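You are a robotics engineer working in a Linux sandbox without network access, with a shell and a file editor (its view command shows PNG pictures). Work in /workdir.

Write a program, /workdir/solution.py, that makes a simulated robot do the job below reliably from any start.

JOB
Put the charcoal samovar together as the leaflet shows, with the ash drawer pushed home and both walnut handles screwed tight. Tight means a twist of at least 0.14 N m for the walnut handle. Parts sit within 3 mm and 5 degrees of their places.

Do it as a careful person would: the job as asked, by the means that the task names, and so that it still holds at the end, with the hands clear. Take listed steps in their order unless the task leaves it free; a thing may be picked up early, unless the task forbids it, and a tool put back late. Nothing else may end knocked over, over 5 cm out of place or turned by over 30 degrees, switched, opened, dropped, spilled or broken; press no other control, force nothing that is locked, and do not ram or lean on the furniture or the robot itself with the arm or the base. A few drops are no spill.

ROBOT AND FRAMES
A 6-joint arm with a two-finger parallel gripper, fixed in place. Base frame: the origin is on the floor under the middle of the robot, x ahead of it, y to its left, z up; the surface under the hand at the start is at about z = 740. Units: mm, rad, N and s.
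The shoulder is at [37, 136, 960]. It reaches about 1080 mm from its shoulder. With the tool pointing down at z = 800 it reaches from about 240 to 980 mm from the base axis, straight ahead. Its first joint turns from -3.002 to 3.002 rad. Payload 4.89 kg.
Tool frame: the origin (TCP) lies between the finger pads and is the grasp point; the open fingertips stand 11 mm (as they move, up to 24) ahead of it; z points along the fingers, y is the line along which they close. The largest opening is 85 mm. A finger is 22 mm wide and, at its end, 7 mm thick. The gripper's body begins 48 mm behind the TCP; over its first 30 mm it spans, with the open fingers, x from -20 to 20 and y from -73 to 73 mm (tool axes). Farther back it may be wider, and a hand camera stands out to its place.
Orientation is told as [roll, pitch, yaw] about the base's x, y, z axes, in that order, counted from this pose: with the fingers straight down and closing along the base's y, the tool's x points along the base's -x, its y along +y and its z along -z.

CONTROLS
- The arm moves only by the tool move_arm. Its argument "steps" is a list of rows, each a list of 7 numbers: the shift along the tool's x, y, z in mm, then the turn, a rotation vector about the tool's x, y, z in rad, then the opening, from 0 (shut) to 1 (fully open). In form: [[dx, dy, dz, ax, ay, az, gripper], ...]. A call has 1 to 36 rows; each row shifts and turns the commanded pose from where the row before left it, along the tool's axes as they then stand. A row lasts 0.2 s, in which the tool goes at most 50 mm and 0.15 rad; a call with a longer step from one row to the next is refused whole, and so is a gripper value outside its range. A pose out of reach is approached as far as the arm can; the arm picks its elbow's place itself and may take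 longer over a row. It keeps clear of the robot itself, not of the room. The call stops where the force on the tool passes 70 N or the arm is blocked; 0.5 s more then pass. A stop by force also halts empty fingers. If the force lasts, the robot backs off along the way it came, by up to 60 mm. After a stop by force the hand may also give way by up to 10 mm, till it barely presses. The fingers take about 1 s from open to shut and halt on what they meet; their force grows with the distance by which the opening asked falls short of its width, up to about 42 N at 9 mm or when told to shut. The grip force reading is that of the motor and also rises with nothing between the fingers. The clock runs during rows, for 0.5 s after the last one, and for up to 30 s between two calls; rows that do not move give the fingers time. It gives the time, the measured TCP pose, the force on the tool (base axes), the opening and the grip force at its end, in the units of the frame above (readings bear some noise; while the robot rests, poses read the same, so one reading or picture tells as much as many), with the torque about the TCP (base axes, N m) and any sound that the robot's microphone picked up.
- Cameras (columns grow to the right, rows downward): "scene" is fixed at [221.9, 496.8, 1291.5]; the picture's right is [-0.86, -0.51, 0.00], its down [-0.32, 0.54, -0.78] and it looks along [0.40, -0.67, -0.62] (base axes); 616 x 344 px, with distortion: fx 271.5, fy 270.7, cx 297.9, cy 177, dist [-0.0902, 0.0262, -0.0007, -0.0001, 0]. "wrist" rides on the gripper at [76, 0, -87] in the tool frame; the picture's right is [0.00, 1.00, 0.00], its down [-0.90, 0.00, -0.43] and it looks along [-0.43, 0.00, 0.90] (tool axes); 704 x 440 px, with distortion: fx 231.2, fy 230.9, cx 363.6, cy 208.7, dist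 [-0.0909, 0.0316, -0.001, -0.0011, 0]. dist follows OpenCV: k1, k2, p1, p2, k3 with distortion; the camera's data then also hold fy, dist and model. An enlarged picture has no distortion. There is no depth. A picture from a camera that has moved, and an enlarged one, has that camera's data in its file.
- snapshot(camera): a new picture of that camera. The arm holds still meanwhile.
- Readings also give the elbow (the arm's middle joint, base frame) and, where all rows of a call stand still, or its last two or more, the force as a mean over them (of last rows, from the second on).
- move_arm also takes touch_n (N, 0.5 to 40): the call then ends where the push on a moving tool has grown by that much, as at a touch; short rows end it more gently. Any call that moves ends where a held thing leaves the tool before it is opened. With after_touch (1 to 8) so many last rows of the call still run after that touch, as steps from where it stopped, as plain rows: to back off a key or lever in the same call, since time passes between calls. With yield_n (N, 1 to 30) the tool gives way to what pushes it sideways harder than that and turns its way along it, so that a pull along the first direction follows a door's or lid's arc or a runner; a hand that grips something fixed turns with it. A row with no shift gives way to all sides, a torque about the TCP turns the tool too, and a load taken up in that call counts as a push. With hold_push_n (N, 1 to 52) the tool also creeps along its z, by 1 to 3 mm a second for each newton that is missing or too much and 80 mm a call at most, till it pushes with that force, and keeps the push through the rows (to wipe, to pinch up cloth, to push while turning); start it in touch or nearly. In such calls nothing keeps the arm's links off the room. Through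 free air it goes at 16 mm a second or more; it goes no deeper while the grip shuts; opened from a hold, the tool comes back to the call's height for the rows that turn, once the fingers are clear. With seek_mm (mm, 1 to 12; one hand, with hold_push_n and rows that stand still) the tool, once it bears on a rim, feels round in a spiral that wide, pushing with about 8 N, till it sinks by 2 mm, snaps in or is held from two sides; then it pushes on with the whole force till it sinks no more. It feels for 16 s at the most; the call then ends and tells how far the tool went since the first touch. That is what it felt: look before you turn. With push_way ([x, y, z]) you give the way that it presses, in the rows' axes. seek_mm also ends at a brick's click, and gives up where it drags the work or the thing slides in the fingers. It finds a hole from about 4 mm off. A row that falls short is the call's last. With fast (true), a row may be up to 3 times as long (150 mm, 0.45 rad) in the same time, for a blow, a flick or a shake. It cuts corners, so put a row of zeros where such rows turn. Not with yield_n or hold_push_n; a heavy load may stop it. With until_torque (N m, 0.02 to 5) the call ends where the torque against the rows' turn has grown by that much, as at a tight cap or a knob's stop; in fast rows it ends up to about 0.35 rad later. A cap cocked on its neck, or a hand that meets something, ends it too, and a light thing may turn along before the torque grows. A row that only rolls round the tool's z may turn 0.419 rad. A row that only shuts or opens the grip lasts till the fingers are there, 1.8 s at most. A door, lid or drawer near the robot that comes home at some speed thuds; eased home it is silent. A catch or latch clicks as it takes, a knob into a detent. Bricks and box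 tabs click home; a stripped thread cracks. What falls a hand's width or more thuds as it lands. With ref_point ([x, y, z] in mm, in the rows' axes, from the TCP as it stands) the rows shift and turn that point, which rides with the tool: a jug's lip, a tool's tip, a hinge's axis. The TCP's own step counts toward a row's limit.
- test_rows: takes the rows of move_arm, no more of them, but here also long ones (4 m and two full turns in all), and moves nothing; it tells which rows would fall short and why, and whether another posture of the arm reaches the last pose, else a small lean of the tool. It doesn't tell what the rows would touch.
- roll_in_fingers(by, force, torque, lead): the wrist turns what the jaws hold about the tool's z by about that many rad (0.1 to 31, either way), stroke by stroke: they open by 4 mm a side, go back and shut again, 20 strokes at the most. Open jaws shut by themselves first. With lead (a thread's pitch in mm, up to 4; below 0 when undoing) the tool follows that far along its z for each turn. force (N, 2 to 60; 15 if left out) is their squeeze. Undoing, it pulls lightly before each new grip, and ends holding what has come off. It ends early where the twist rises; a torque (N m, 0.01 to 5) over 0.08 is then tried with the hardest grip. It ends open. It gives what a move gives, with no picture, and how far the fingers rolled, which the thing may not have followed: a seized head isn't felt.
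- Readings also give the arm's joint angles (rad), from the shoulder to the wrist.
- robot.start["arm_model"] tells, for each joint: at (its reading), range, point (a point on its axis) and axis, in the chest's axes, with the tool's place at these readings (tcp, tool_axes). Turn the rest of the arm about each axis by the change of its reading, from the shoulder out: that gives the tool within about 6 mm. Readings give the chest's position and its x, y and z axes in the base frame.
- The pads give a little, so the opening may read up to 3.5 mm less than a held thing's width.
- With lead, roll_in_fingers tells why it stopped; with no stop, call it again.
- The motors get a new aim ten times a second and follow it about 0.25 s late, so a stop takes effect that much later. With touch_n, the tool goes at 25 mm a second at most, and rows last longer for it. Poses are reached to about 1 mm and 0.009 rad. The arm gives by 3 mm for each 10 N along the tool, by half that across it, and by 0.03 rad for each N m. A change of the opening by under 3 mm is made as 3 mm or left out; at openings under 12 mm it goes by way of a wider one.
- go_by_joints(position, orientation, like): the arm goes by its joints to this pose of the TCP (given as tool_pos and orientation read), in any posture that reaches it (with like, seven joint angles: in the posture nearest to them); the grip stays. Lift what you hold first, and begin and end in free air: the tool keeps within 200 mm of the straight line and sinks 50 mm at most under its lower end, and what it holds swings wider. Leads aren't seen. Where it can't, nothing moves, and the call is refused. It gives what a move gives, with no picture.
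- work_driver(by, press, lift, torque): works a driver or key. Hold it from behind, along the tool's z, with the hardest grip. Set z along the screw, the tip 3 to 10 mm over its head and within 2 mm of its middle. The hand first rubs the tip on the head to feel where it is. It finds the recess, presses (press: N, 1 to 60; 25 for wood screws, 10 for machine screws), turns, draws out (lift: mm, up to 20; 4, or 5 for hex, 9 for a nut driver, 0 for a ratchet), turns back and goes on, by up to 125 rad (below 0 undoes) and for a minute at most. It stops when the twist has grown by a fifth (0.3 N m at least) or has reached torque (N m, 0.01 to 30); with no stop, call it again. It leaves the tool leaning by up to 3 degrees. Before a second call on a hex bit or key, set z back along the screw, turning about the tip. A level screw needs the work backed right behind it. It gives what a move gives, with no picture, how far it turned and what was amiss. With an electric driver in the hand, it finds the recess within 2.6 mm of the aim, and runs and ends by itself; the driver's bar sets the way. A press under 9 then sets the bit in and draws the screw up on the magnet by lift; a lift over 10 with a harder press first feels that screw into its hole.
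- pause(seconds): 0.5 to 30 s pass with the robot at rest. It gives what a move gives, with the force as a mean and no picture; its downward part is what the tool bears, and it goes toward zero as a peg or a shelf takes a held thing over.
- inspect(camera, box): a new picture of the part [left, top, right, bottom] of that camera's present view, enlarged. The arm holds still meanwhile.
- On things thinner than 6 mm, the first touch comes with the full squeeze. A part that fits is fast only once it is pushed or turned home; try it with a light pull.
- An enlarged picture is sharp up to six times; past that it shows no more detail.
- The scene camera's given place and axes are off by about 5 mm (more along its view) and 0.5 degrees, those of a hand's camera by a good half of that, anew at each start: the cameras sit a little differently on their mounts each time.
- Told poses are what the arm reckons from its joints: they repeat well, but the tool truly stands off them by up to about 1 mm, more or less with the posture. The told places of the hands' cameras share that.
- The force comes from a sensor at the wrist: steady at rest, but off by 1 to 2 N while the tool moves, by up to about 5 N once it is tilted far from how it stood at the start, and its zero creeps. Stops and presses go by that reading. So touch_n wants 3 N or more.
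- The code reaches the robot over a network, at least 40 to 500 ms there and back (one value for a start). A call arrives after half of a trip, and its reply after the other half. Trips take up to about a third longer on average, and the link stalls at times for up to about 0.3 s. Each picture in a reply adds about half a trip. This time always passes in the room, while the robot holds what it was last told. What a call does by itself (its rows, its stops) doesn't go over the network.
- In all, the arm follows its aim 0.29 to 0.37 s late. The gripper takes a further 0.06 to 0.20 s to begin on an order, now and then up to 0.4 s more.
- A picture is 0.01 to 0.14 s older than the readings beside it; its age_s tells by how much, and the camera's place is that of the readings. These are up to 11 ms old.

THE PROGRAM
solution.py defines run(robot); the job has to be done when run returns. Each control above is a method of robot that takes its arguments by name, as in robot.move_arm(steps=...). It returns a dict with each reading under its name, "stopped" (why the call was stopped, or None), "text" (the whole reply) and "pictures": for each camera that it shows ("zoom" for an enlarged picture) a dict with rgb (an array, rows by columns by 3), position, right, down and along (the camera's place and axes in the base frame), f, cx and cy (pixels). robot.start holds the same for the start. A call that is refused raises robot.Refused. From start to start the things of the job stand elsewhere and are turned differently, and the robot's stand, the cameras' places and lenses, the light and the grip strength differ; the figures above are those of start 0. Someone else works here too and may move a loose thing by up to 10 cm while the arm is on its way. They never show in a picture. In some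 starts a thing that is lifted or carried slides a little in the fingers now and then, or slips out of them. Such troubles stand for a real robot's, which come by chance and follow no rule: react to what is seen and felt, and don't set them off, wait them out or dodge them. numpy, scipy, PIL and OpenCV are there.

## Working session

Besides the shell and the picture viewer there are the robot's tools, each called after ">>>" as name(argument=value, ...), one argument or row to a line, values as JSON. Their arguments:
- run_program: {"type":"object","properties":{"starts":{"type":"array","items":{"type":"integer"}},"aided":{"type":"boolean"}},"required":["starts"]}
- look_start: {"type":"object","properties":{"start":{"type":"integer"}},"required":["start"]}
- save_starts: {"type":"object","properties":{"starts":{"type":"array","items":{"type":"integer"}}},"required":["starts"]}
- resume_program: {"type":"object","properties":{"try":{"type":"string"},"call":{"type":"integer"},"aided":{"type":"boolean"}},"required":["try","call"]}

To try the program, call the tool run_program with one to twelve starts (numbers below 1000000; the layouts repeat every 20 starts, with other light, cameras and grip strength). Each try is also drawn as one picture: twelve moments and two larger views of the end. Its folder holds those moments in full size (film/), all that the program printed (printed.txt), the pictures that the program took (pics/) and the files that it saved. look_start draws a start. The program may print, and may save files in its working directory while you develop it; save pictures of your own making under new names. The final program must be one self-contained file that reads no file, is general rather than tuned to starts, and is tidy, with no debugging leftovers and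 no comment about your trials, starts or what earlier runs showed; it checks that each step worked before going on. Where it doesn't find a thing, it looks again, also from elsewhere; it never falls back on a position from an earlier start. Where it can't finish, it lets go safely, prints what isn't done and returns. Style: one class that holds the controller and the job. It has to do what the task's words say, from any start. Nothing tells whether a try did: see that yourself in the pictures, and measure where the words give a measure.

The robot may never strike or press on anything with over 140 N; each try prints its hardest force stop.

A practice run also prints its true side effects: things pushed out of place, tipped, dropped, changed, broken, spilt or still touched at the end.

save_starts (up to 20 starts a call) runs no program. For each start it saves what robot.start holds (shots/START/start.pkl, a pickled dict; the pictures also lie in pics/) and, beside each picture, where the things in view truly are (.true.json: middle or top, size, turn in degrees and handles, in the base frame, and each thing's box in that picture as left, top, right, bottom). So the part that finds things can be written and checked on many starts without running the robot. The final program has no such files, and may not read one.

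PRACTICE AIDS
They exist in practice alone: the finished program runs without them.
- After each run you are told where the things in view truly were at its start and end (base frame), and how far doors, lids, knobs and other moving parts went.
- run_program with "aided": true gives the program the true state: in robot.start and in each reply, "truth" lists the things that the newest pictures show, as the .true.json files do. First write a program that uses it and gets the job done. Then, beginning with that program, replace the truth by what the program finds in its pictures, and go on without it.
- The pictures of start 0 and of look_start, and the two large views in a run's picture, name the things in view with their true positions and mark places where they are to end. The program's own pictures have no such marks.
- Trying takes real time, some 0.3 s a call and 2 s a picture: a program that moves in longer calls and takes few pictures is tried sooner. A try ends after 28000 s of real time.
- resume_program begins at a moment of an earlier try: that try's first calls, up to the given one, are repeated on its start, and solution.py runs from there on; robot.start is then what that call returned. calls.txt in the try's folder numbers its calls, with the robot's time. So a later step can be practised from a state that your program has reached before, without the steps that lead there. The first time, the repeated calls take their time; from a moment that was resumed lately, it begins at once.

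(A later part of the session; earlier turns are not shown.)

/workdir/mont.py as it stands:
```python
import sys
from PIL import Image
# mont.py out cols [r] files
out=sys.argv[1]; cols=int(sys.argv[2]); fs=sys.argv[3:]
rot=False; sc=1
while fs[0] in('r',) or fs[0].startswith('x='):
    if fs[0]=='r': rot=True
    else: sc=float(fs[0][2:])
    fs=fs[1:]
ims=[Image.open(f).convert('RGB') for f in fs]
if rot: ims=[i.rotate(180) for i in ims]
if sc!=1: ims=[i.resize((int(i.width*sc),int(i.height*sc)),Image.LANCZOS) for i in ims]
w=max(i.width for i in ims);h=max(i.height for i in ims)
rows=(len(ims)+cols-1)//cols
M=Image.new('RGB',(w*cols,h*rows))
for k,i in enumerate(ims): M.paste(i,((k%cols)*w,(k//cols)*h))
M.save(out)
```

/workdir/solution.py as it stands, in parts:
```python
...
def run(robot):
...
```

View /workdir/m.png

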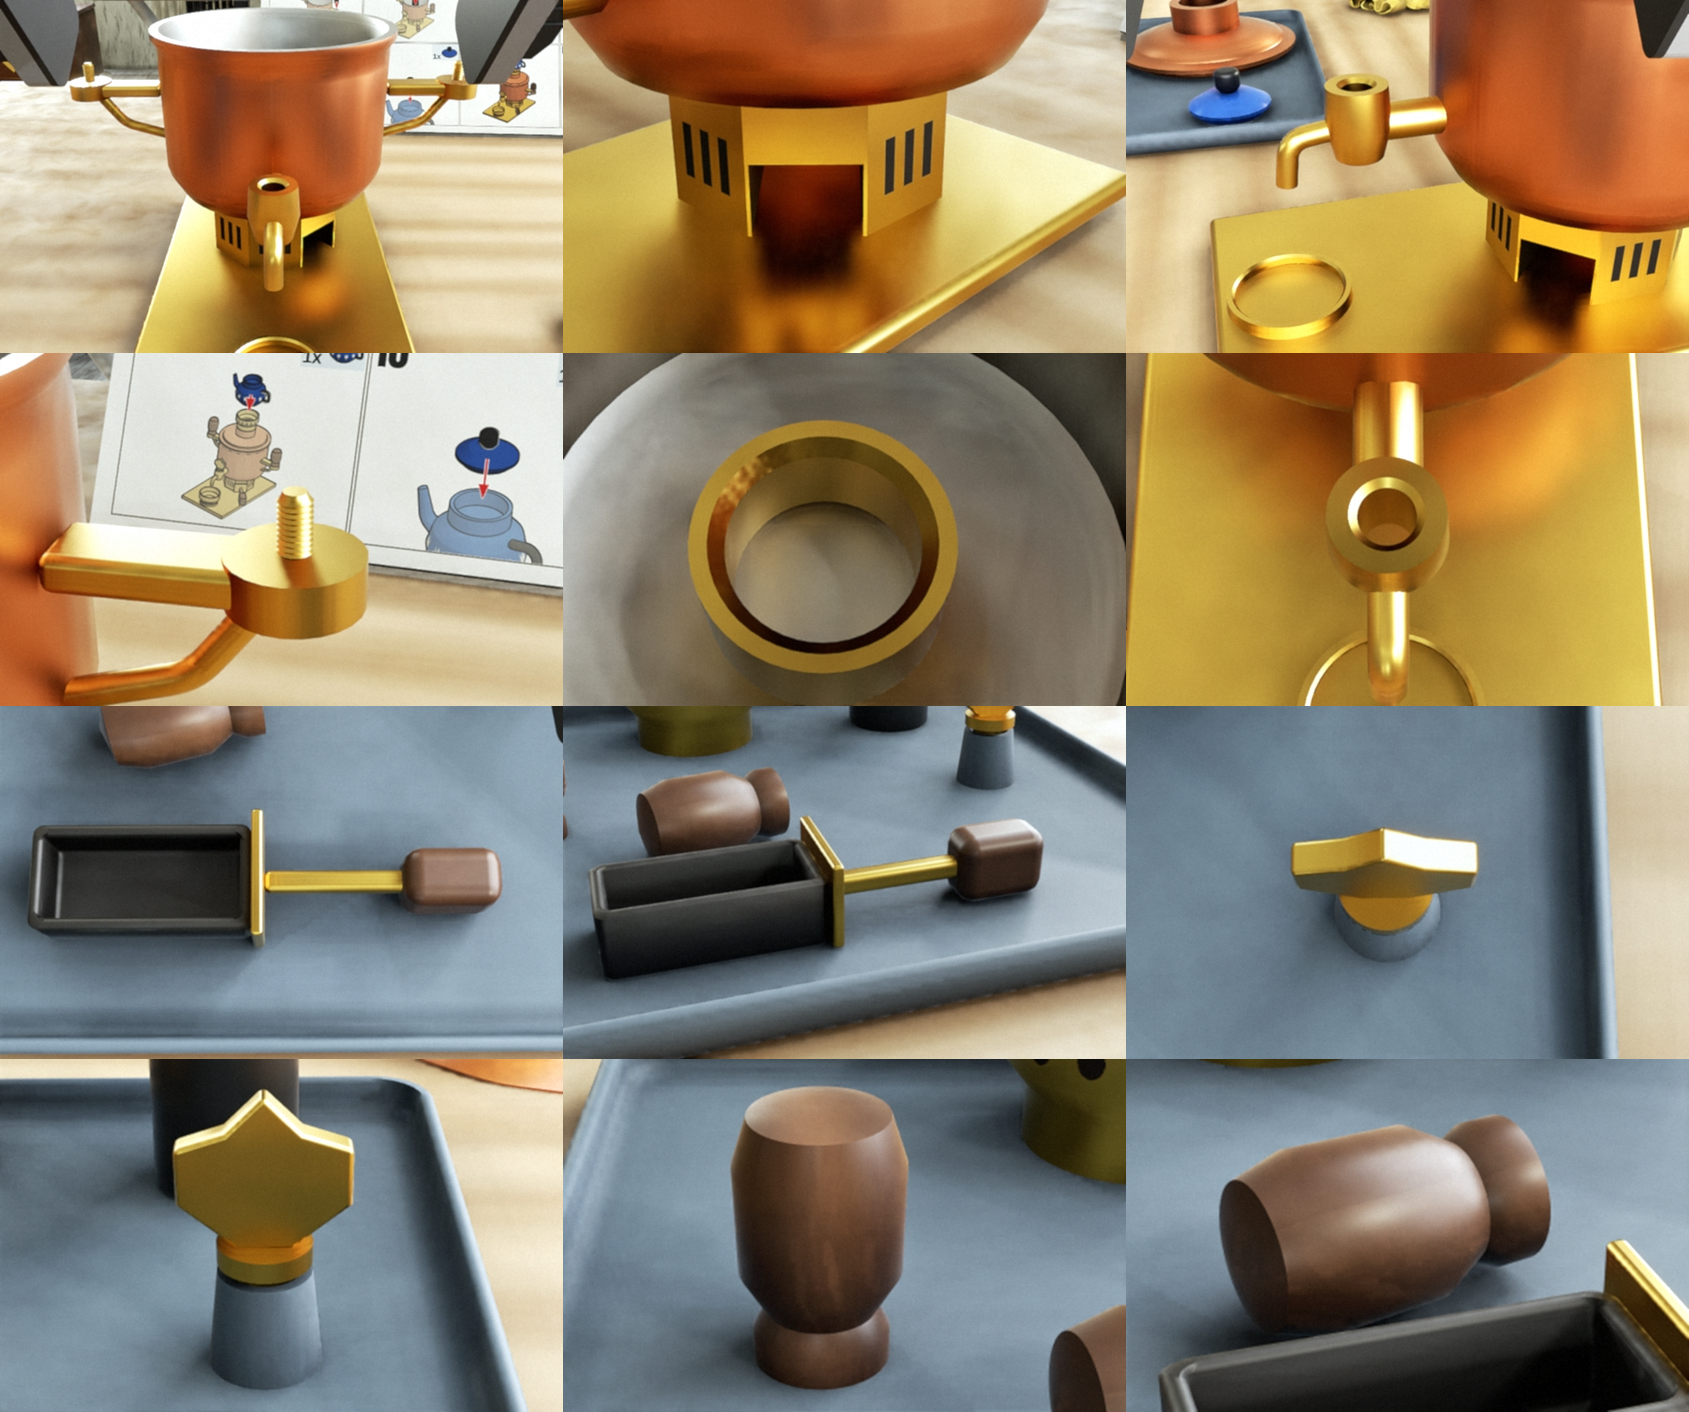

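View /workdir/m2.png

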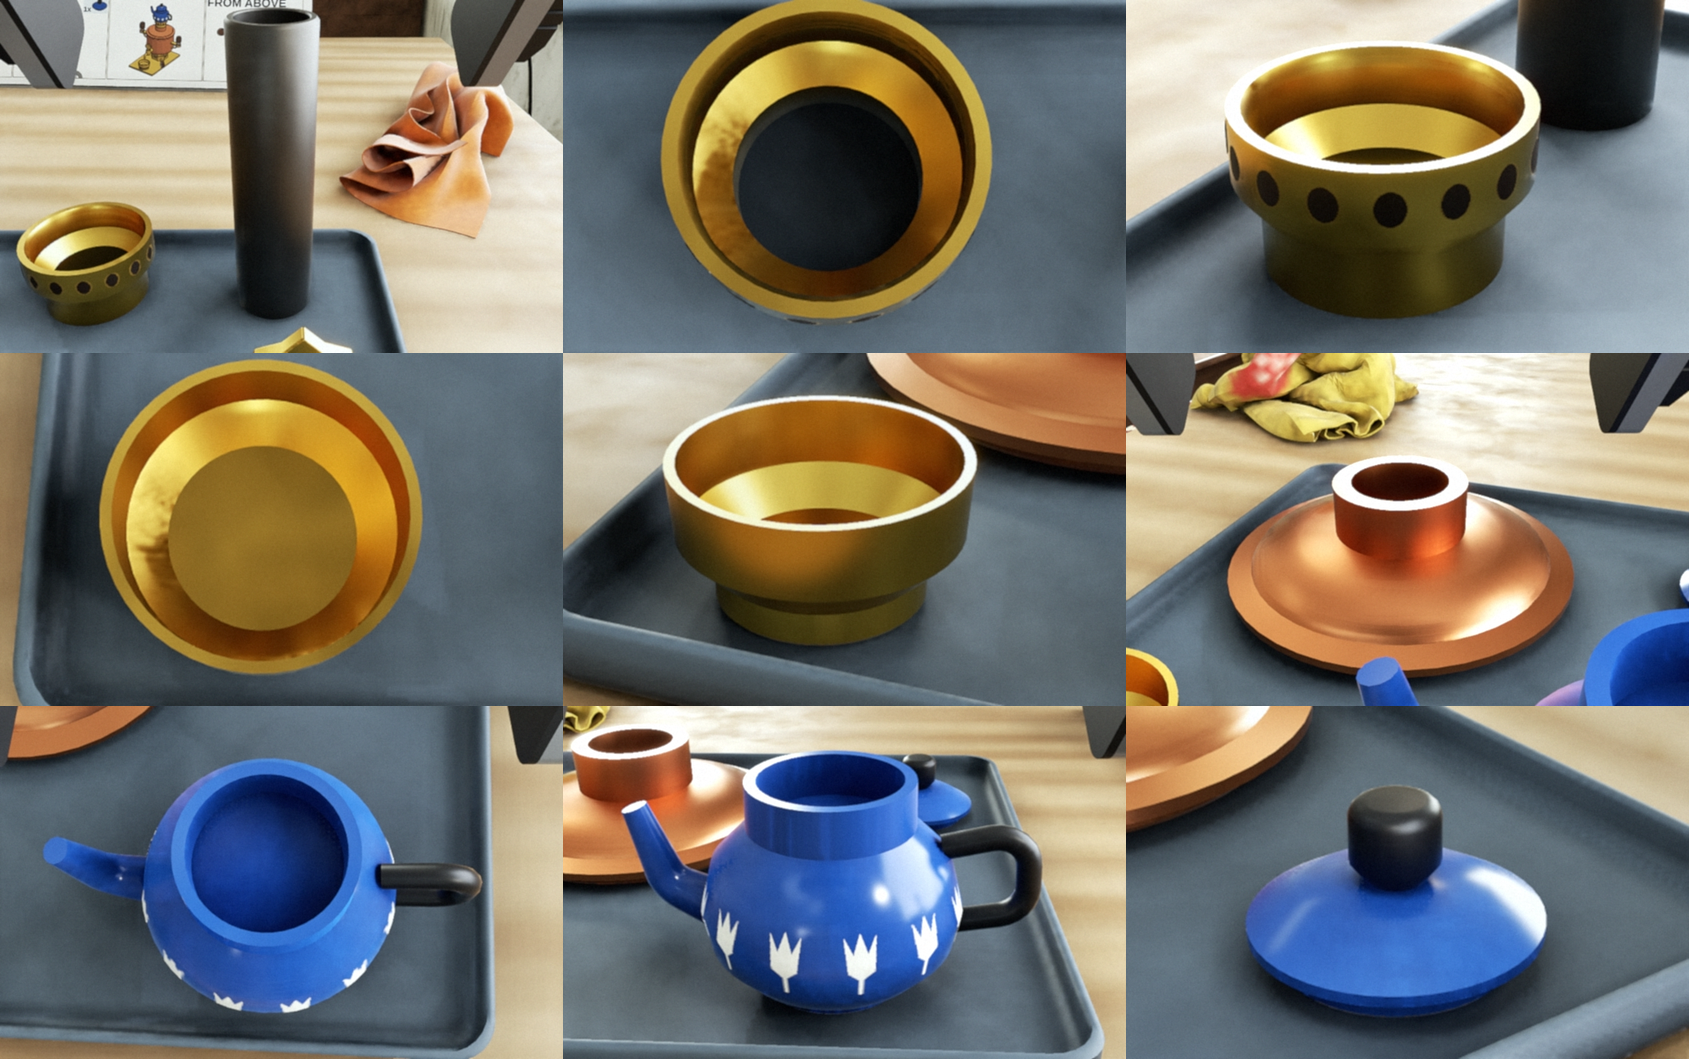

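```bash
cd /workdir; cat > meas.py <<'E'
import pickle,numpy as np
from lib import *
D='runs/006_start3/'
def L(n): return pickle.load(open(D+n+'.pkl','rb'))
def ray(p,u,v):
    # montage coordinates (rotated, 0.8 scale, 563x353 cells)
    u=(u%563)/0.8; v=(v%353)/0.8
    h,w=p['rgb'].shape[:2]; u=w-1-u; v=h-1-v
    d=p['along']+p['right']*(u-p['cx'])/p['f']+p['down']*(v-p['cy'])/p['f']
    return p['position'],d/np.linalg.norm(d)
def onplane(n,u,v,P,N):
    o,d=ray(L(n),u,v); return o+d*((np.array(P)-o)@N)/(d@N)
def onz(n,u,v,z): return onplane(n,u,v,[0,0,z],np.array([0,0,1.])).round(1)
def prof(n,pts,c):
    p=L(n); N=np.array([*c,0])-p['position']; N[2]=0; N/=np.linalg.norm(N); T=np.array([N[1],-N[0],0])
    print(n,[(round(float((q:=onplane(n,u,v,[*c,0],N))@T-np.array([*c,0])@T),1),round(float(q[2]-744),1)) for u,v in pts])
def tri(*obs):
    A=0;b=0
    for n,u,v in obs:
        o,d=ray(L(n),u,v); M=np.eye(3)-np.outer(d,d); A=A+M; b=b+M@o
    return np.linalg.solve(A,b).round(1)
if __name__=='__main__':
    print('tap top',tri(('S8',273,185),('S10',1356,85),('S13',1386,514)))
    print('spout tip',tri(('S8',275,286),('S10',1287,184)))
    print('stud top',tri(('S8',459,62),('S11',296,492)), onplane('S8',90,64,[800,0,0],np.array([1.,0,0])))
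    print('stud foot',tri(('S8',455,83),('S11',296,556)))
    print('rim',onz('S8',148,30,890),onz('S8',397,30,890),onz('S8',273,52,890))
    for z in (746,748):
      print('door',[onz('S9',u,v,z) for u,v in [(750,237),(863,235),(680,199),(940,197)]], 'plate',[onz('S10',1214,222,z),onz('S9',1124,172,z)],'ring',onz('S10',1228,293,z+4),onz('S10',1352,288,z+4))
    c=onz('S9',750,237,746); N=np.array([1,1,0])/2**.5
    print('door top',onplane('S9',747,165,c,N),onplane('S9',864,165,c,N))
    prof('S8',[(148,30),(157,52),(163,140),(168,175),(200,210),(397,30),(388,52),(384,140),(379,175)],[800,-120])
    prof('S11',[(222,565),(369,555),(367,612),(278,500),(314,500),(45,545),(45,580),(70,690),(190,675),(240,625)],[800,-220])
    print('sock',[onz('S12',u,v,z) for z in(815,) for u,v in [(688,547),(958,547),(707,547),(940,547),(724,553),(922,553)]])
    print('drawer',[onz('drawer0',u,v,z) for u,v,z in [(32,826,763),(28,927,763),(250,826,763),(253,810,768),(263,810,768),(263,935,768),(267,872,760),(402,872,760),(402,891,760),(404,849,765),(501,849,765),(501,908,760)]])
    N=np.array([1.,0,0])
    print('drawer side',[onplane('drawer1',u,v,[x,0,0],N).round(1) for u,v,x in[(592,906,506),(603,978,506),(824,882,506),(825,943,506),(840,867,503.5),(840,946,503.5),(848,872,518),(848,893,518),(965,845,512),(965,902,512),(1042,835,512),(1042,888,512)]])
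    print('key',[onplane('key1',u,v,[596,0,0],N).round(1) for u,v in[(263,1095),(228,1133),(175,1150),(177,1204),(228,1240),(299,1240),(353,1203),(353,1147),(300,1133)]])
    prof('key1',[(217,1245),(217,1268),(312,1245),(216,1275),(211,1360),(322,1360)],[600,-495])
    prof('hup1',[(744,1115),(731,1162),(740,1282),(765,1318),(754,1332),(756,1362),(895,1115),(909,1162),(903,1282),(889,1332),(888,1362)],[600,-330])
    prof('pipe1',[(225,17),(320,17),(240,300),(308,300)],[680,-485])
    prof('crown1',[(1225,105),(1541,105),(1252,105),(1232,180),(1262,225),(1266,262),(1503,262),(1534,180)],[684,-397])
    prof('bowl1',[(663,462),(977,462),(676,462),(675,540),(714,580),(720,600),(925,600),(965,540)],[521,270])
    prof('lid1',[(1333,481),(1468,481),(1351,481),(1337,530),(1252,570),(1228,575),(1574,572),(1550,570)],[648,226])
    prof('pot1',[(743,782),(918,782),(757,782),(746,825),(715,865),(703,905),(710,945),(760,995),(960,905),(636,807),(665,885),(705,895),(940,843),(1010,835),(1030,860),(1025,905),(960,917)],[526,132])
    prof('cap1',[(1348,810),(1442,810),(1349,865),(1394,800),(1246,920),(1547,920),(1246,932)],[656,92])
E
python3 meas.py; cd runs/006_start3;  python3 ../../mont.py /workdir/m.png 3 r x=0.8 S0.png S2.png S7.png
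```

```text
tap top [ 696.1 -116.8  835.3]
spout tip [ 668.1 -118.   800.4]
stud top [ 794.1 -225.   867.1] [800.          -6.29718695 864.31059172]
stud foot [ 795.9 -224.9  854.2]
rim [769.7 -50.4 890. ] [ 769.4 -181.6  890. ] [ 718.6 -116.8  890. ]
door [array([ 757.7, -128.3,  746. ]), array([ 780.7, -149.7,  746. ]), array([757.3, -95.8, 746. ]), array([ 813.8, -150.3,  746. ])] plate [array([637.1, -48.8, 746. ]), array([ 868.9, -180.9,  746. ])] ring [ 640.8 -110.8  750. ] [ 689.1 -121.3  750. ]
door [array([ 755.5, -131. ,  748. ]), array([ 778.2, -152.1,  748. ]), array([755.2, -99.1, 748. ]), array([ 810.7, -152.7,  748. ])] plate [array([637.2, -52.1, 748. ]), array([ 865. , -182.8,  748. ])] ring [ 640.9 -113.5  752. ] [ 688.6 -123.8  752. ]
door top [ 757.81607431 -128.41607431  768.14610883] [ 779.91486419 -150.51486419  768.16088852]
S8 [(-76.9, 140.3), (-72.9, 127.4), (-74.6, 71.2), (-73.6, 46.4), (-54.2, 20.0), (68.2, 140.3), (64.1, 127.5), (66.5, 71.3), (65.3, 46.5)]
S11 [(-9.0, 106.4), (16.6, 108.3), (16.7, 96.8), (0.8, 118.9), (6.9, 118.9), (-39.6, 110.3), (-40.3, 103.4), (-37.9, 80.1), (-15.5, 83.4), (-6.1, 94.1)]
sock [array([796.8, -89.8, 815. ]), array([ 796.9, -144.1,  815. ]), array([796.8, -93.6, 815. ]), array([ 796.9, -140.5,  815. ]), array([795.6, -97.1, 815. ]), array([ 795.6, -136.8,  815. ])]
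drawer [array([ 532.9, -343.1,  763. ]), array([ 505.7, -344. ,  763. ]), array([ 533. , -401.3,  763. ]), array([ 535.8, -402.2,  768. ]), array([ 535.8, -404.8,  768. ]), array([ 502.9, -405. ,  768. ]), array([ 521.1, -405.8,  760. ]), array([ 521.1, -441.8,  760. ]), array([ 515.9, -441.7,  760. ]), array([ 526.1, -441.8,  765. ]), array([ 526.2, -467.2,  765. ]), array([ 511.4, -467.7,  760. ])]
drawer side [array([ 506. , -343.7,  765.3]), array([ 506. , -343.4,  744.9]), array([ 506. , -400. ,  762.4]), array([ 506. , -400.1,  744.1]), array([ 503.5, -403.5,  767.4]), array([ 503.5, -403.4,  744. ]), array([ 518. , -410.2,  757.5]), array([ 518. , -410.2,  750.9]), array([ 512. , -441.4,  763.8]), array([ 512. , -442.8,  745.7]), array([ 512. , -464.8,  763.4]), array([ 512. , -467. ,  746.1])]
key [array([ 596. , -491.6,  799.5]), array([ 596. , -485.5,  792.3]), array([ 596., -476.,  789.]), array([ 596. , -476. ,  778.3]), array([ 596. , -485. ,  770.8]), array([ 596. , -498.1,  770.8]), array([ 596. , -507.8,  778.5]), array([ 596. , -507.5,  789.6]), array([ 596. , -498.1,  792.3])]
key1 [(-12.2, 23.5), (-12.4, 18.4), (5.6, 23.5), (-12.6, 16.9), (-14.1, -2.7), (7.9, -2.7)]
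hup1 [(-14.6, 40.8), (-16.9, 33.0), (-16.2, 11.6), (-12.4, 4.8), (-14.2, 2.1), (-14.1, -3.8), (8.2, 40.8), (10.5, 33.0), (10.0, 11.6), (7.9, 2.1), (7.8, -3.8)]
pipe1 [(-21.0, 134.0), (14.7, 134.1), (-20.2, -5.5), (14.0, -5.3)]
crown1 [(-34.6, 31.0), (27.1, 31.3), (-29.3, 31.0), (-34.3, 14.2), (-28.8, 3.6), (-28.5, -5.5), (21.4, -5.2), (26.7, 14.6)]
bowl1 [(-31.6, 25.5), (25.6, 25.5), (-29.2, 25.5), (-30.5, 9.2), (-23.5, 0.3), (-22.6, -4.2), (17.2, -4.3), (24.3, 9.1)]
lid1 [(-29.0, 40.4), (23.8, 40.4), (-21.9, 40.4), (-28.7, 18.5), (-66.2, -0.9), (-76.8, -3.5), (71.1, -2.0), (60.8, -1.0)]
pot1 [(-29.7, 66.0), (22.3, 65.8), (-25.5, 66.0), (-29.7, 52.0), (-40.4, 38.2), (-45.6, 23.6), (-44.8, 7.9), (-29.2, -13.1), (38.0, 23.3), (-62.6, 58.1), (-57.1, 31.1), (-44.6, 27.3), (30.1, 45.7), (51.5, 48.4), (58.7, 39.7), (59.1, 23.2), (38.3, 18.7)]
cap1 [(-10.4, 26.8), (5.4, 26.8), (-10.5, 16.3), (-2.7, 28.6), (-28.9, 5.3), (24.1, 5.2), (-29.1, 2.8)]
```

View /workdir/m.png

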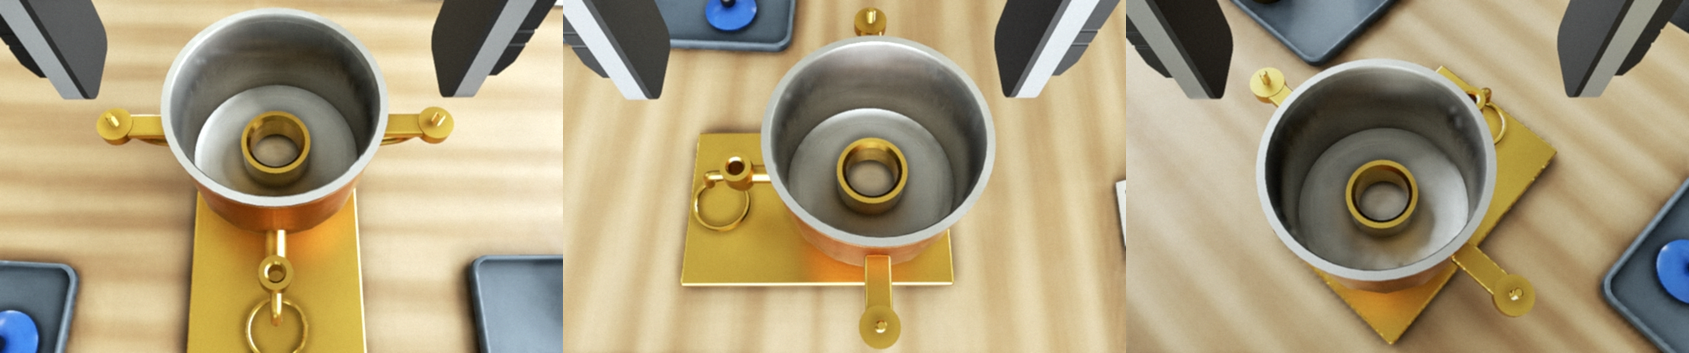

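```bash
cd /workdir; cat > geo.py <<'E'
from types import SimpleNamespace
import cv2, numpy as np
from scipy.optimize import least_squares
from scipy.spatial.transform import Rotation

def pose(xyz=(0,0,0), turn=(0,0,0)):
    T=np.eye(4); T[:3,:3]=Rotation.from_rotvec(turn).as_matrix(); T[:3,3]=xyz; return T
def apply(T,P): return np.asarray(P,float)@T[:3,:3].T+T[:3,3]
inv=np.linalg.inv
def lathe(profile, at=(0,0,0), sides=48, phase=0):
    a=(np.arange(sides)+phase)*2*np.pi/sides
    return np.array([np.c_[r*np.cos(a),r*np.sin(a),np.full(sides,z)] for r,z in profile])+at
def prism(outline, lo, hi):
    o=np.array(outline,float); mid=np.tile(o.mean(0),(len(o),1))
    return np.array([np.c_[q,np.full(len(o),z)] for q,z in ((mid,lo),(o,lo),(o,hi),(mid,hi))])
def rect(x0,x1,y0,y1): return [(x0,y0),(x1,y0),(x1,y1),(x0,y1)]
def box(x0,x1,y0,y1,z0,z1): return prism(rect(x0,x1,y0,y1),z0,z1)
def trough(x0,x1,y0,y1,steps):
    return np.array([np.c_[rect(x0+i,x1-i,y0+i,y1-i),np.full(4,z)] for i,z in steps])
def tube(path,radii):
    "path in the xz plane"
    p=np.array([(x,0,z) for x,z in path],float); t=np.gradient(p,axis=0); t/=np.linalg.norm(t,axis=1)[:,None]
    a=np.arange(16)*np.pi/8; radii=np.broadcast_to(radii,len(p))
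    rings=[c+r*(np.outer(np.cos(a),np.cross((0,1,0),d))+np.outer(np.sin(a),(0,1,0))) for c,d,r in zip(p,t,radii)]
    return np.array([np.tile(p[0],(16,1)),*rings,np.tile(p[-1],(16,1))])
def mesh(*solids):
    quads,edges,sides,paint=[],[],[],[]
    base=0
    for colour,g in solids:
        m,n=g.shape[:2]; h=np.roll(g,-1,1)
        quads.append(np.stack([g[:-1],h[:-1],h[1:],g[1:]],2).reshape(-1,4,3))
        ids=base+np.arange((m-1)*n).reshape(m-1,n); base+=ids.size
        edges+=[np.stack([g[1:-1],h[1:-1]],2).reshape(-1,2,3),np.stack([g[:-1],g[1:]],2).reshape(-1,2,3)]
        sides+=[np.stack([ids[:-1],ids[1:]],2).reshape(-1,2),np.stack([np.roll(ids,1,1),ids],2).reshape(-1,2)]
        paint+=[colour]*ids.size
    q=np.concatenate(quads); nrm=np.cross(q[:,2]-q[:,0],q[:,3]-q[:,1]); area=np.linalg.norm(nrm,axis=1)/2
    nrm/=2*area[:,None]+1e-9
    sides=np.concatenate(sides)
    return SimpleNamespace(quads=q,normals=nrm,area=area,edges=np.concatenate(edges),sides=sides,paint=np.array(paint),
        crease=np.sum(nrm[sides[:,0]]*nrm[sides[:,1]],1)<0.8)
def triangles(model,T,eye):
    "front triangles in camera axes; T: model -> camera"
    q=model.quads[np.sum(model.normals*(eye-model.quads[:,0]),1)>0]
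    return apply(T,np.concatenate([q[:,[0,1,2]],q[:,[0,2,3]]]))
def hidden(P,tris,slack=1.0):
    tris=tris[np.abs(np.linalg.det(tris))>1e-3]
    if not len(tris) or not len(P): return np.zeros(len(P),bool)
    W=inv(tris).astype(np.float32); Q=(P*(1-slack/np.linalg.norm(P,axis=1))[:,None]).astype(np.float32)
    a,b,c=(Q@W[:,:,k].T for k in range(3))
    return ((np.minimum(np.minimum(a,b),c)>0)&(a+b+c>1)).any(1)
def pixels(K,P): return P[...,:2]/P[...,2:]*K[0]+K[1:]
def outline(model,T,K,shape,screens=None,gap=5):
    eye=inv(T)[:3,3]; front=np.sum(model.normals*(eye-model.quads[:,0]),1)>0
    f=front[model.sides]; rim=f[:,0]!=f[:,1]
    idx=np.flatnonzero(rim|(model.crease&f.any(1)))
    E=apply(T,model.edges[idx]); ok=(E[...,2]>10).all(1); idx,E=idx[ok],E[ok]
    e=pixels(K,E); length=np.linalg.norm(e[:,1]-e[:,0],axis=1); run=np.cumsum(length)
    s=np.arange(gap/2,run[-1],gap); k=np.searchsorted(run,s); t=1-(run[k]-s)/length[k]
    P=E[k,0]+(E[k,1]-E[k,0])*t[:,None]; uv=pixels(K,P)
    ok=(uv>4).all(1)&(uv[:,0]<shape[1]-5)&(uv[:,1]<shape[0]-5)
    k,t,P,uv=k[ok],t[ok],P[ok],uv[ok]
    tr=triangles(model,T,eye)
    if screens is not None: tr=np.concatenate([tr,screens])
    ok=~hidden(P,tr); k,t,uv=k[ok],t[ok],uv[ok]
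    d=(e[k,1]-e[k,0])/length[k,None]
    return idx[k],t,uv,np.c_[-d[:,1],d[:,0]]
def snap_edges(img,uv,n,reach):
    s=np.arange(-reach-2,reach+2.01,0.5,dtype=np.float32); tang=np.c_[n[:,1],-n[:,0]]
    prof=0
    for o in (-1.5,0,1.5):
        g=(uv[:,None]+o*tang[:,None]+s[None,:,None]*n[:,None]).astype(np.float32)
        prof=prof+cv2.remap(img,g[...,0],g[...,1],cv2.INTER_LINEAR,borderMode=cv2.BORDER_REPLICATE)/3
    G=np.linalg.norm(prof[:,4:]-prof[:,:-4],axis=2); s=s[2:-2]
    peak=np.zeros_like(G,bool); peak[:,1:-1]=(G[:,1:-1]>=G[:,:-2])&(G[:,1:-1]>G[:,2:])
    sc=peak*G/(G+25)*np.exp(-0.5*(s/(0.7*reach))**2)
    j=np.clip(sc.argmax(1),1,len(s)-2); i=np.arange(len(uv))
    a,b,c=G[i,j-1],G[i,j],G[i,j+1]
    off=s[j]+0.25*np.clip((a-c)/np.minimum(a-2*b+c,-1e-6),-2,2)
    return off,(sc.max(1)>0)*b*b/(b*b+15**2)
E
cat > dims.py <<'E'
from geo import *
import json,os
Z=lambda a:pose(turn=(0,0,a))
def samovar(p):
    s=[('brass',box(p.px0,p.px1,-p.pw,p.pw,0,p.ph)),
     ('brass',lathe([(0,p.ph),(p.oct,p.ph),(p.oct,45),(0,45)],sides=8,phase=.5)),
     ('copper',lathe([(0,p.tz0),(p.tr0,p.tz0),(p.tr1,p.tz1),(p.tr2,p.tz2),(p.tr2,p.tz3),(p.rim,p.tz4),(p.rim,p.H),(p.rimi,p.H),(p.rimi,p.fz),(0,p.fz)],sides=64)),
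     ('brass',lathe([(p.so,p.fz),(p.so,p.sz),(p.sc,p.sz),(p.si,p.sz2),(p.si,p.fz)])),
     ('brass',lathe([(p.ro,p.ph),(p.ro,p.rz),(p.rc,p.rz),(p.ri,p.rz2),(p.ri,p.ph)],(p.rx,0,0))),
     ('brass',lathe([(0,p.kz0),(p.kr0,p.kz0),(p.kr1,p.kz1),(p.kr2,p.kz),(p.kc,p.kz),(p.ki,p.kz2),(p.ki,75),(0,75)],(p.kx,0,0),32)),
     ('brass',tube([(-60,p.nz),(p.kx+8,p.nz)],p.nr)),
     ('brass',tube([(p.kx-8,p.nz2),(p.sx+8,p.nz2),(p.sx+2.3,p.nz2-2.3),(p.sx,p.nz2-8),(p.sx,p.spz)],p.spr)),
     ('dark',apply(Z(np.pi/4),box(-p.oct*np.cos(np.pi/8)-.2,-10,-p.dw,p.dw,p.ph+.01,p.dz)))]
    for k in(1,-1):
        s+=[('brass',lathe([(0,p.dz0),(p.dr,p.dz0),(p.dr,p.dz1),(3,p.dz1),(3,p.stz),(0,p.stz)],(0,k*p.sy,0),32)),
            ('brass',box(-p.aw,p.aw,*sorted((k*60,k*(p.sy-10))),p.az0,p.az1))]
    return mesh(*s)
P0={'samovar':dict(px0=-160,px1=80,pw=65,ph=8,oct=38,tz0=42,tr0=45,tr1=60,tz1=55,tr2=66,tz2=75,tz3=135,rim=69,tz4=143,H=150,rimi=63,fz=65,so=25,sz=87,sc=21.5,si=18.5,sz2=84,
 ro=24,rz=13,rc=22,ri=20.5,rz2=11.5,rx=-126,kz0=68,kr0=9,kr1=12,kz1=85,kr2=12,kz=95,kc=8,ki=6,kz2=93,kx=-94,nz=80,nr=6.5,nz2=78,sx=-122,spz=60,spr=4,dw=15,dz=29,dz0=106,dr=12.5,dz1=116,stz=128,sy=107,aw=8,az0=107,az1=115)}
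def drawer(p):
    return mesh(('dark',trough(p.x0,p.x1,-p.w,p.w,[(p.w-.1,0),(0,0),(0,p.h),(p.t,p.h),(p.t,2),(p.w-.1,2)])),
      ('brass',box(p.x2,p.x0,-p.pw,p.pw,0,p.ph)),('brass',box(p.kx1,p.x2,-p.bw,p.bw,p.bz0,p.bz1)),('walnut',box(p.kx0,p.kx1,-p.kw,p.kw,p.kz0,p.kz1)))
P0['drawer']=dict(x0=3,x1=62,w=14,h=19.5,t=2.5,x2=0,pw=16.5,ph=24,kx1=-37,kx0=-62,bw=2.5,bz0=7,bz1=14,kw=8,kz0=2,kz1=20)
def key(p):
    o=[(-p.a,p.z0),(p.a,p.z0),(p.b,p.z1),(p.b,p.z2),(p.c,p.z3),(0,p.z4),(-p.c,p.z3),(-p.b,p.z2),(-p.b,p.z1)]
    return mesh(('brass',prism(o,-p.t,p.t)[...,[2,0,1]]),('brass',lathe([(0,p.cz0),(p.cr,p.cz0),(p.cr,p.cz1),(0,p.cz1)],sides=32)),
      ('slate',lathe([(0,0),(p.h0,0),(p.h1,p.hz),(0,p.hz)],sides=32)))
P0['key']=dict(a=6.5,z0=27,b=16,z1=35,z2=45,c=6.3,z3=48,z4=55,t=4,cz0=21,cz1=26,cr=9,h0=11,h1=9,hz=20)
def handle(p): return mesh(('walnut',lathe([(0,0),(p.r0,0),(p.r1,p.z1),(p.r2,p.z2),(p.r3,p.z3),(p.r4,p.z4),(p.r5,p.z5),(0,p.z6)],sides=32)))
P0['handle']=dict(r0=11,r1=11,z1=5,r2=8.5,z2=9,r3=13,z3=15,r4=13.5,z4=36,r5=11.3,z5=43.5,z6=44)
def pipe(p): return mesh(('dark',lathe([(p.ri,0),(p.r,0),(p.r,p.h),(p.ri,p.h),(p.ri,0)])))
P0['pipe']=dict(r=18,ri=14,h=135)
def crown(p): return mesh(('brass',lathe([(18,0),(p.r0,0),(p.r0,p.z0),(p.r,p.z1),(p.r,p.h),(p.ri,p.h),(p.ri,p.z2),(p.r3,p.z3),(18,0)])))
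P0['crown']=dict(r0=24,z0=11,r=30.5,z1=18,h=34,ri=26.5,z2=23,r3=18,z3=15)
def bowl(p): return mesh(('brass',lathe([(0,0),(p.r0,0),(p.r0,p.z0),(p.r,p.z1),(p.r,p.h),(p.ri,p.h),(p.ri,p.z2),(p.r3,p.z3),(0,p.z3)])))
P0['bowl']=dict(r0=19.5,z0=5,r=28,z1=13,h=28,ri=26,z2=15,r3=18,z3=8)
def lid(p): return mesh(('copper',lathe([(p.ri,0),(60,0),(60,p.z0),(p.r,p.z0),(p.r,p.z1),(p.r2,p.z1),(p.r3,p.z3),(p.rc,p.z4),(p.rc,p.h),(p.ri,p.h),(p.ri,0)],sides=64)))
P0['lid']=dict(ri=19,z0=5,r=69,z1=8,r2=59,r3=45,z3=17,rc=26,z4=23,h=42)
def pot(p): return mesh(('blue',lathe([(0,0),(p.r0,0),(p.r0,p.z0),(p.r1,p.z1),(p.r2,p.z2),(p.r3,p.z3),(p.rn,p.z4),(p.rn,p.h),(p.ri,p.h),(p.ri,p.z5),(0,p.z5)])),
    ('blue',apply(Z(np.pi/2),tube([(36,p.s0z),(p.s1x,p.s1z),(p.s2x,p.s2z)],[p.sr0,p.sr1,p.sr2]))),
    ('dark',apply(Z(-np.pi/2),tube([(28,p.h0z),(p.h1x,p.h1z),(p.h2x,p.h2z),(p.h2x,p.h3z),(p.h4x,p.h4z),(36,p.h5z)],p.hr))))
P0['pot']=dict(r0=24,z0=5,r1=37,z1=16,r2=41,z2=28,r3=36,z3=42,rn=26,z4=54,h=68,ri=21.5,z5=54,s0z=28,s1x=53,s1z=34,s2x=62,s2z=60,sr0=8,sr1=6,sr2=4,h0z=47,h1x=54,h1z=50,h2x=62,h2z=43,h3z=28,h4x=55,h4z=21,h5z=20,hr=4)
def cap(p): return mesh(('blue',lathe([(0,0),(p.r0,0),(p.r0,p.z0),(p.r,p.z0),(p.r,p.z1),(p.r2,p.z2),(0,p.z3)])),('dark',lathe([(0,p.z3-2),(p.k,p.z3-2),(p.k,p.z4),(p.k2,p.h),(0,p.h)],sides=24)))
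P0['cap']=dict(r0=20,z0=5,r=26,z1=7.5,r2=16,z2=13,z3=16,k=8,z4=28,k2=6,h=30)
def build(n,d): return globals()[n](SimpleNamespace(**d))
E
cat > fitdims.py <<'E'
import sys,pickle,json,os
from dims import *
from PIL import Image
def load(n,D='runs/006_start3/'):
    p=pickle.load(open(D+n+'.pkl','rb')); C=np.eye(4); R=np.c_[p['right'],p['down'],p['along']]
    u,_,vt=np.linalg.svd(R); C[:3,:3]=u@vt; C[:3,3]=p['position']
    return SimpleNamespace(C=C,K=np.array([p['f'],p['cx'],p['cy']]),rgb=p['rgb'],img=cv2.GaussianBlur(p['rgb'].astype(np.float32),(0,0),0.8))
def fit(name,views,x,he,d,free_he,sd,reaches,z=744,freeyaw=False):
    keys=list(d); d0=np.array([P0[name][k] for k in keys],float)
    v=np.r_[x,he,[d[k] for k in keys],np.zeros(3*len(views))]; nd=len(keys)
    v0=v.copy(); v0[9:9+nd]=d0
    if free_he: v0[3:9]=0
    sig=np.r_[100,100,1 if freeyaw else 1e-5,[3]*3 if free_he else [1e-4]*3,[.005]*3 if free_he else [1e-7]*3,[sd]*nd,[.3]*3*len(views)]
    def un(v):
        O=pose((v[0],v[1],z),(0,0,v[2])); H=pose(v[3:6],v[6:9])
        return [inv(pose(v[9+nd+3*i:12+nd+3*i])@w.C@H)@O for i,w in enumerate(views)],build(name,dict(zip(keys,v[9:9+nd])))
    for reach in reaches:
        Ts,m=un(v); obs=[]
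        for w,T in zip(views,Ts):
            i,t,uv,n=outline(m,T,w.K,w.rgb.shape,gap=4); r=max(2,reach*w.K[0]/np.linalg.norm(T[:3,3]))
            off,wt=snap_edges(w.img,uv,n,r); obs.append((i,t,uv+off[:,None]*n,n,wt/(1+(off/(r/3))**2)))
        def res(v):
            Ts,m=un(v); out=[]
            for w,T,(i,t,q,n,wt) in zip(views,Ts,obs):
                P=m.edges[i,0]+(m.edges[i,1]-m.edges[i,0])*t[:,None]
                out.append(np.sum((pixels(w.K,apply(T,P))-q)*n,1)*np.sqrt(wt)/3)
            return np.r_[np.concatenate(out),(v-v0)/sig]
        r0=res(v); J=np.array([(res(v+e*1e-4)-r0)/1e-4 for e in np.eye(len(v))]).T
        v=v-np.linalg.lstsq(J,r0,rcond=None)[0]
    Ts,m=un(v); ims=[]
    for w,T in zip(views,Ts):
        i,t,uv,n=outline(m,T,w.K,w.rgb.shape,gap=4); im=w.rgb.copy()
        for u in uv: cv2.circle(im,(int(u[0]*16),int(u[1]*16)),12,(0,255,0),-1,cv2.LINE_AA,4)
        ims.append(im[::-1,::-1])
    return v[:3],v[3:9],dict(zip(keys,v[9:9+nd].round(2).tolist())),ims,v[9+nd:].reshape(-1,3)
if __name__=='__main__':
    V=[load(f'S{i}') for i in range(14)]
    x,he,d,ims,_=fit('samovar',V[:8],[790,-120,0],[3,0,0,0,0,0],P0['samovar'],True,.05,[6,6,5,4,3,3],740,True)
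    print(x,he)
    x,he,d,ims,dv=fit('samovar',V,x,he,d,True,2,[4,4,3,3,3,2,2,2,1.5,1.5,1,1,1,.7,.7],740,True)
    print(x,he,d,dv.round(2)); json.dump(dict(x=list(x),he=list(he),d=d),open('sam.json','w'))
    Image.fromarray(np.vstack([np.hstack([ims[i] for i in r]) for r in [(2,8),(9,10),(11,12)]])).save('m.png')
E
time python3 fitdims.py
```

```text
[ 7.90343021e+02 -1.19919927e+02  3.34743665e-03] [-1.02174607e+00 -2.44556803e+00  1.48725452e+00 -9.14659838e-03
  6.73685061e-03  2.33561340e-03]
[ 7.91752707e+02 -1.18813901e+02  1.13325213e-02] [ 0.1843909  -2.05353911  3.31919048 -0.00538588 -0.00486215 -0.00438824] {'px0': -157.67, 'px1': 71.99, 'pw': 68.37, 'ph': 7.37, 'oct': 38.57, 'tz0': 38.83, 'tr0': 44.73, 'tr1': 59.51, 'tz1': 55.06, 'tr2': 66.77, 'tz2': 69.89, 'tz3': 134.93, 'rim': 69.32, 'tz4': 145.07, 'H': 147.7, 'rimi': 64.03, 'fz': 62.31, 'so': 23.81, 'sz': 84.18, 'sc': 21.48, 'si': 19.85, 'sz2': 82.79, 'ro': 21.89, 'rz': 11.82, 'rc': 21.78, 'ri': 21.69, 'rz2': 11.27, 'rx': -125.82, 'kz0': 67.17, 'kr0': 9.21, 'kr1': 10.86, 'kz1': 85.06, 'kr2': 10.8, 'kz': 94.07, 'kc': 6.99, 'ki': 5.18, 'kz2': 92.46, 'kx': -96.01, 'nz': 77.25, 'nr': 5.39, 'nz2': 77.23, 'sx': -122.26, 'spz': 59.21, 'spr': 1.29, 'dw': 14.84, 'dz': 28.59, 'dz0': 106.45, 'dr': 12.01, 'dz1': 115.48, 'stz': 126.0, 'sy': 107.47, 'aw': 8.72, 'az0': 108.65, 'az1': 113.22} [[-0.12 -0.15  0.02]
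 [ 0.09  0.02  0.04]
 [-0.26  1.18  0.31]
 [-0.42  0.62  0.3 ]
 [ 0.11  0.92  0.28]
 [-0.07  0.03 -0.07]
 [ 0.47  0.12 -0.03]
 [ 0.77 -0.56 -0.08]
 [-0.04  0.08 -0.06]
 [ 0.05 -0.92 -0.74]
 [-0.22 -0.35 -0.62]
 [ 0.1  -0.6  -0.3 ]
 [-0.22 -0.19 -0.11]
 [-0.23 -0.2  -0.1 ]]
real	0m16.993s
user	0m22.321s
sys	0m1.663s
```

View /workdir/m.png

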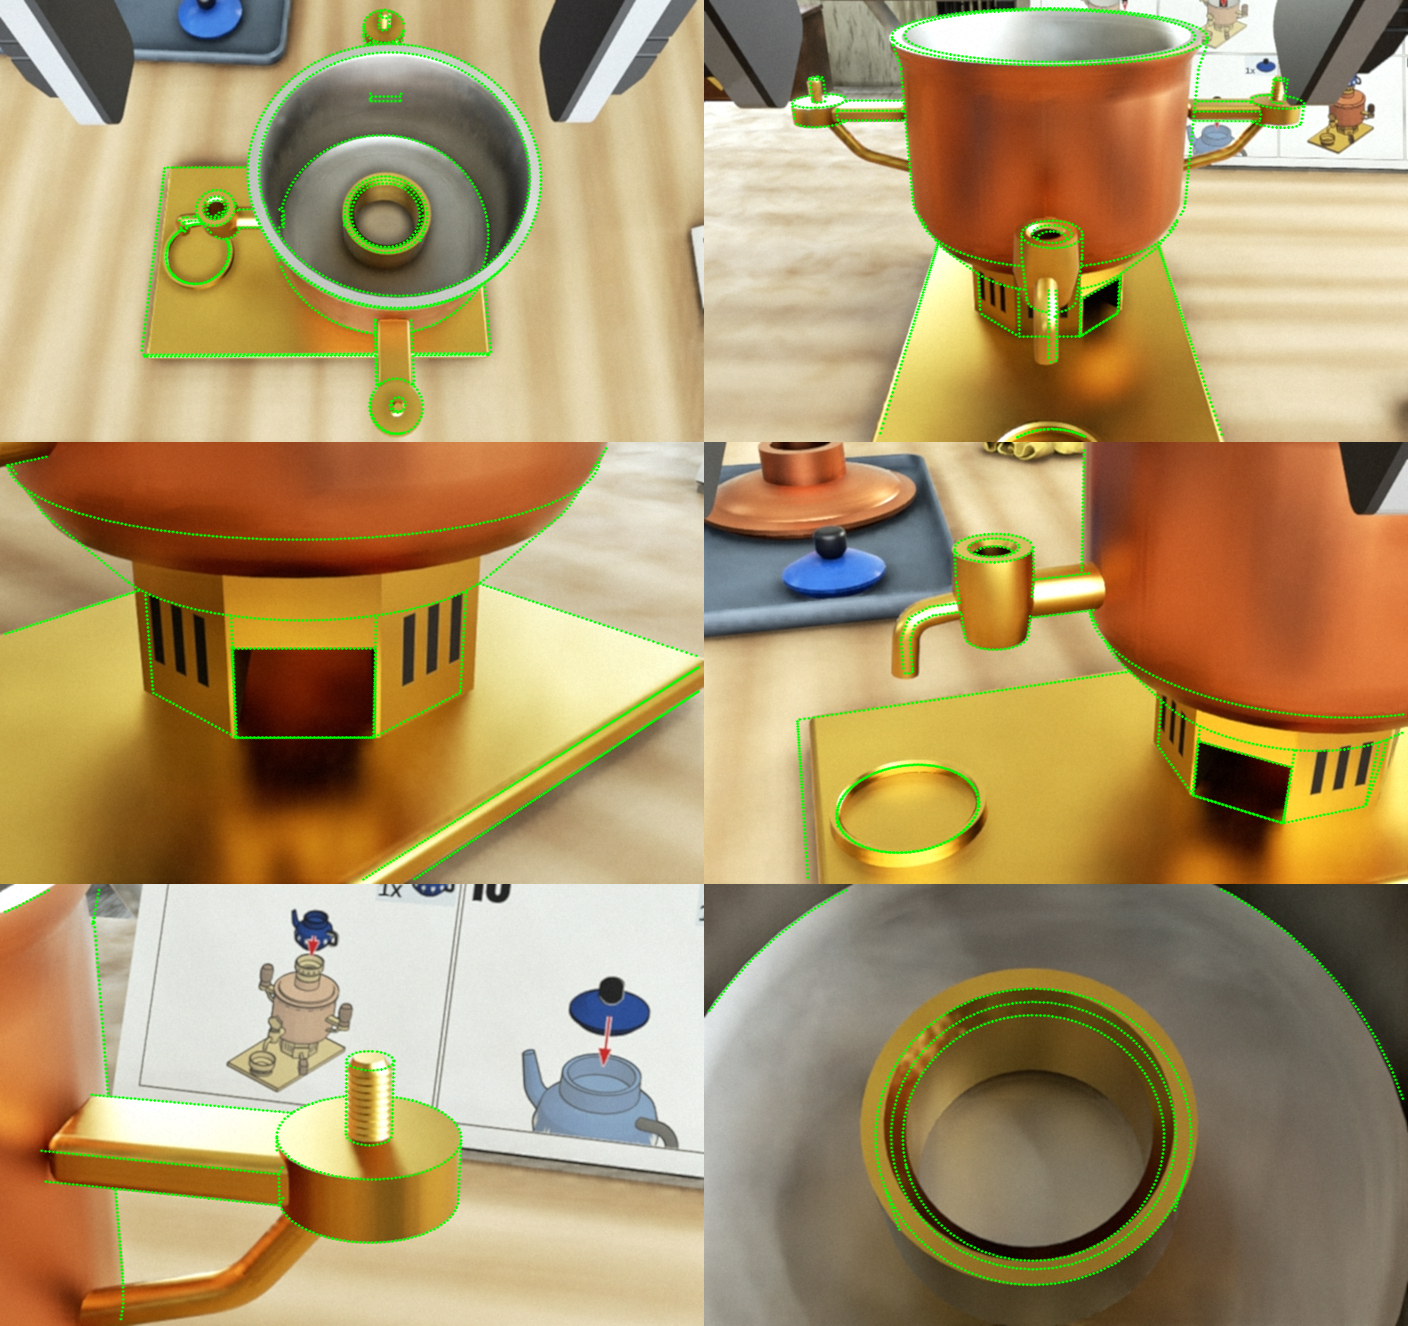

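```bash
cd /workdir; python3 - <<'E'
import re
s=open('dims.py').read()
s=s.replace("def drawer(p):","""P0['samovar'].update(px0=-152,px1=73,pw=67,ph=8,oct=41,tz0=48,tr0=48,tr1=58,tz1=55,tr2=64.5,tz2=72,tz3=135,rim=68,tz4=145,H=150,rimi=63,fz=62,so=26,sz=84,sc=22.3,si=19.2,sz2=81,
 ro=24,rz=13,rc=22,ri=20.5,rz2=11.5,rx=-124,kz0=68,kr0=9,kr1=11,kz1=85,kr2=11,kz=95,kc=7,ki=5.3,kz2=93,kx=-95,nz=78,nr=6.5,nz2=78,sx=-122,spz=60,spr=3.7,dw=15,dz=29,dz0=108,dr=12,dz1=117,stz=129,sy=108,aw=8,az0=108,az1=116)
def drawer(p):""",1).replace("k*60,k*(p.sy-10)","k*64,k*(p.sy-10)")
open('dims.py','w').write(s)
s=open('fitdims.py').read()
s=s.replace("    def un(v):","    for k in FIX.get(name,[]): sig[9+keys.index(k)]=1e-3\n    def un(v):").replace("def fit(","FIX={'samovar':['H','spr','nr']}\ndef fit(")
s=s.replace("[3,0,0,0,0,0],P0['samovar'],True,.05,[6,6,5,4,3,3]","[0,-2.5,1,0,0,0],P0['samovar'],True,.05,[5,4,3,3,2,2,2]").replace("True,2,[4,4,3,3,3,2,2,2,1.5,1.5,1,1,1,.7,.7],740,True","True,.5,[2,2,2,1.5,1.5,1.5,1.5,1,1,1,1,.7,.7],740,True")
s=s.replace("[.3]*3*len(views)","[.15]*3*len(views)")
open('fitdims.py','w').write(s)
E
python3 fitdims.py
```

```text
[ 7.90523806e+02 -1.20177120e+02 -1.15780131e-03] [-8.76017266e-01 -2.82430707e+00  2.20535138e+00 -5.17882079e-03
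  1.28808051e-03  8.78728874e-04]
[ 7.91330840e+02 -1.19419676e+02  2.93426147e-03] [-1.12885847e+00 -3.29444876e+00  2.15095834e+00 -8.24539241e-03
 -1.37050978e-04  3.92098548e-03] {'px0': -152.44, 'px1': 72.52, 'pw': 68.16, 'ph': 7.13, 'oct': 41.16, 'tz0': 48.99, 'tr0': 47.61, 'tr1': 58.33, 'tz1': 53.33, 'tr2': 65.86, 'tz2': 72.18, 'tz3': 135.0, 'rim': 67.94, 'tz4': 145.17, 'H': 150.0, 'rimi': 63.4, 'fz': 62.16, 'so': 24.77, 'sz': 83.35, 'sc': 22.3, 'si': 19.47, 'sz2': 81.52, 'ro': 23.09, 'rz': 12.84, 'rc': 22.31, 'ri': 20.63, 'rz2': 11.36, 'rx': -124.57, 'kz0': 67.66, 'kr0': 9.45, 'kr1': 11.06, 'kz1': 84.99, 'kr2': 11.08, 'kz': 94.44, 'kc': 6.83, 'ki': 5.49, 'kz2': 92.78, 'kx': -95.72, 'nz': 78.79, 'nr': 6.5, 'nz2': 77.86, 'sx': -121.98, 'spz': 59.97, 'spr': 3.7, 'dw': 14.74, 'dz': 30.02, 'dz0': 106.8, 'dr': 12.02, 'dz1': 115.8, 'stz': 128.84, 'sy': 107.03, 'aw': 7.98, 'az0': 108.63, 'az1': 115.68} [[ 0.02 -0.01  0.01]
 [ 0.09 -0.16 -0.06]
 [-0.13  0.17  0.06]
 [ 0.03  0.05 -0.01]
 [-0.02  0.14  0.05]
 [-0.03 -0.05  0.  ]
 [ 0.01  0.03 -0.03]
 [ 0.03  0.02 -0.03]
 [-0.   -0.07  0.04]
 [-0.04 -0.37 -0.35]
 [-0.13 -0.03 -0.06]
 [ 0.08 -0.02  0.19]
 [-0.    0.14  0.02]
 [ 0.09  0.16 -0.08]]
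```

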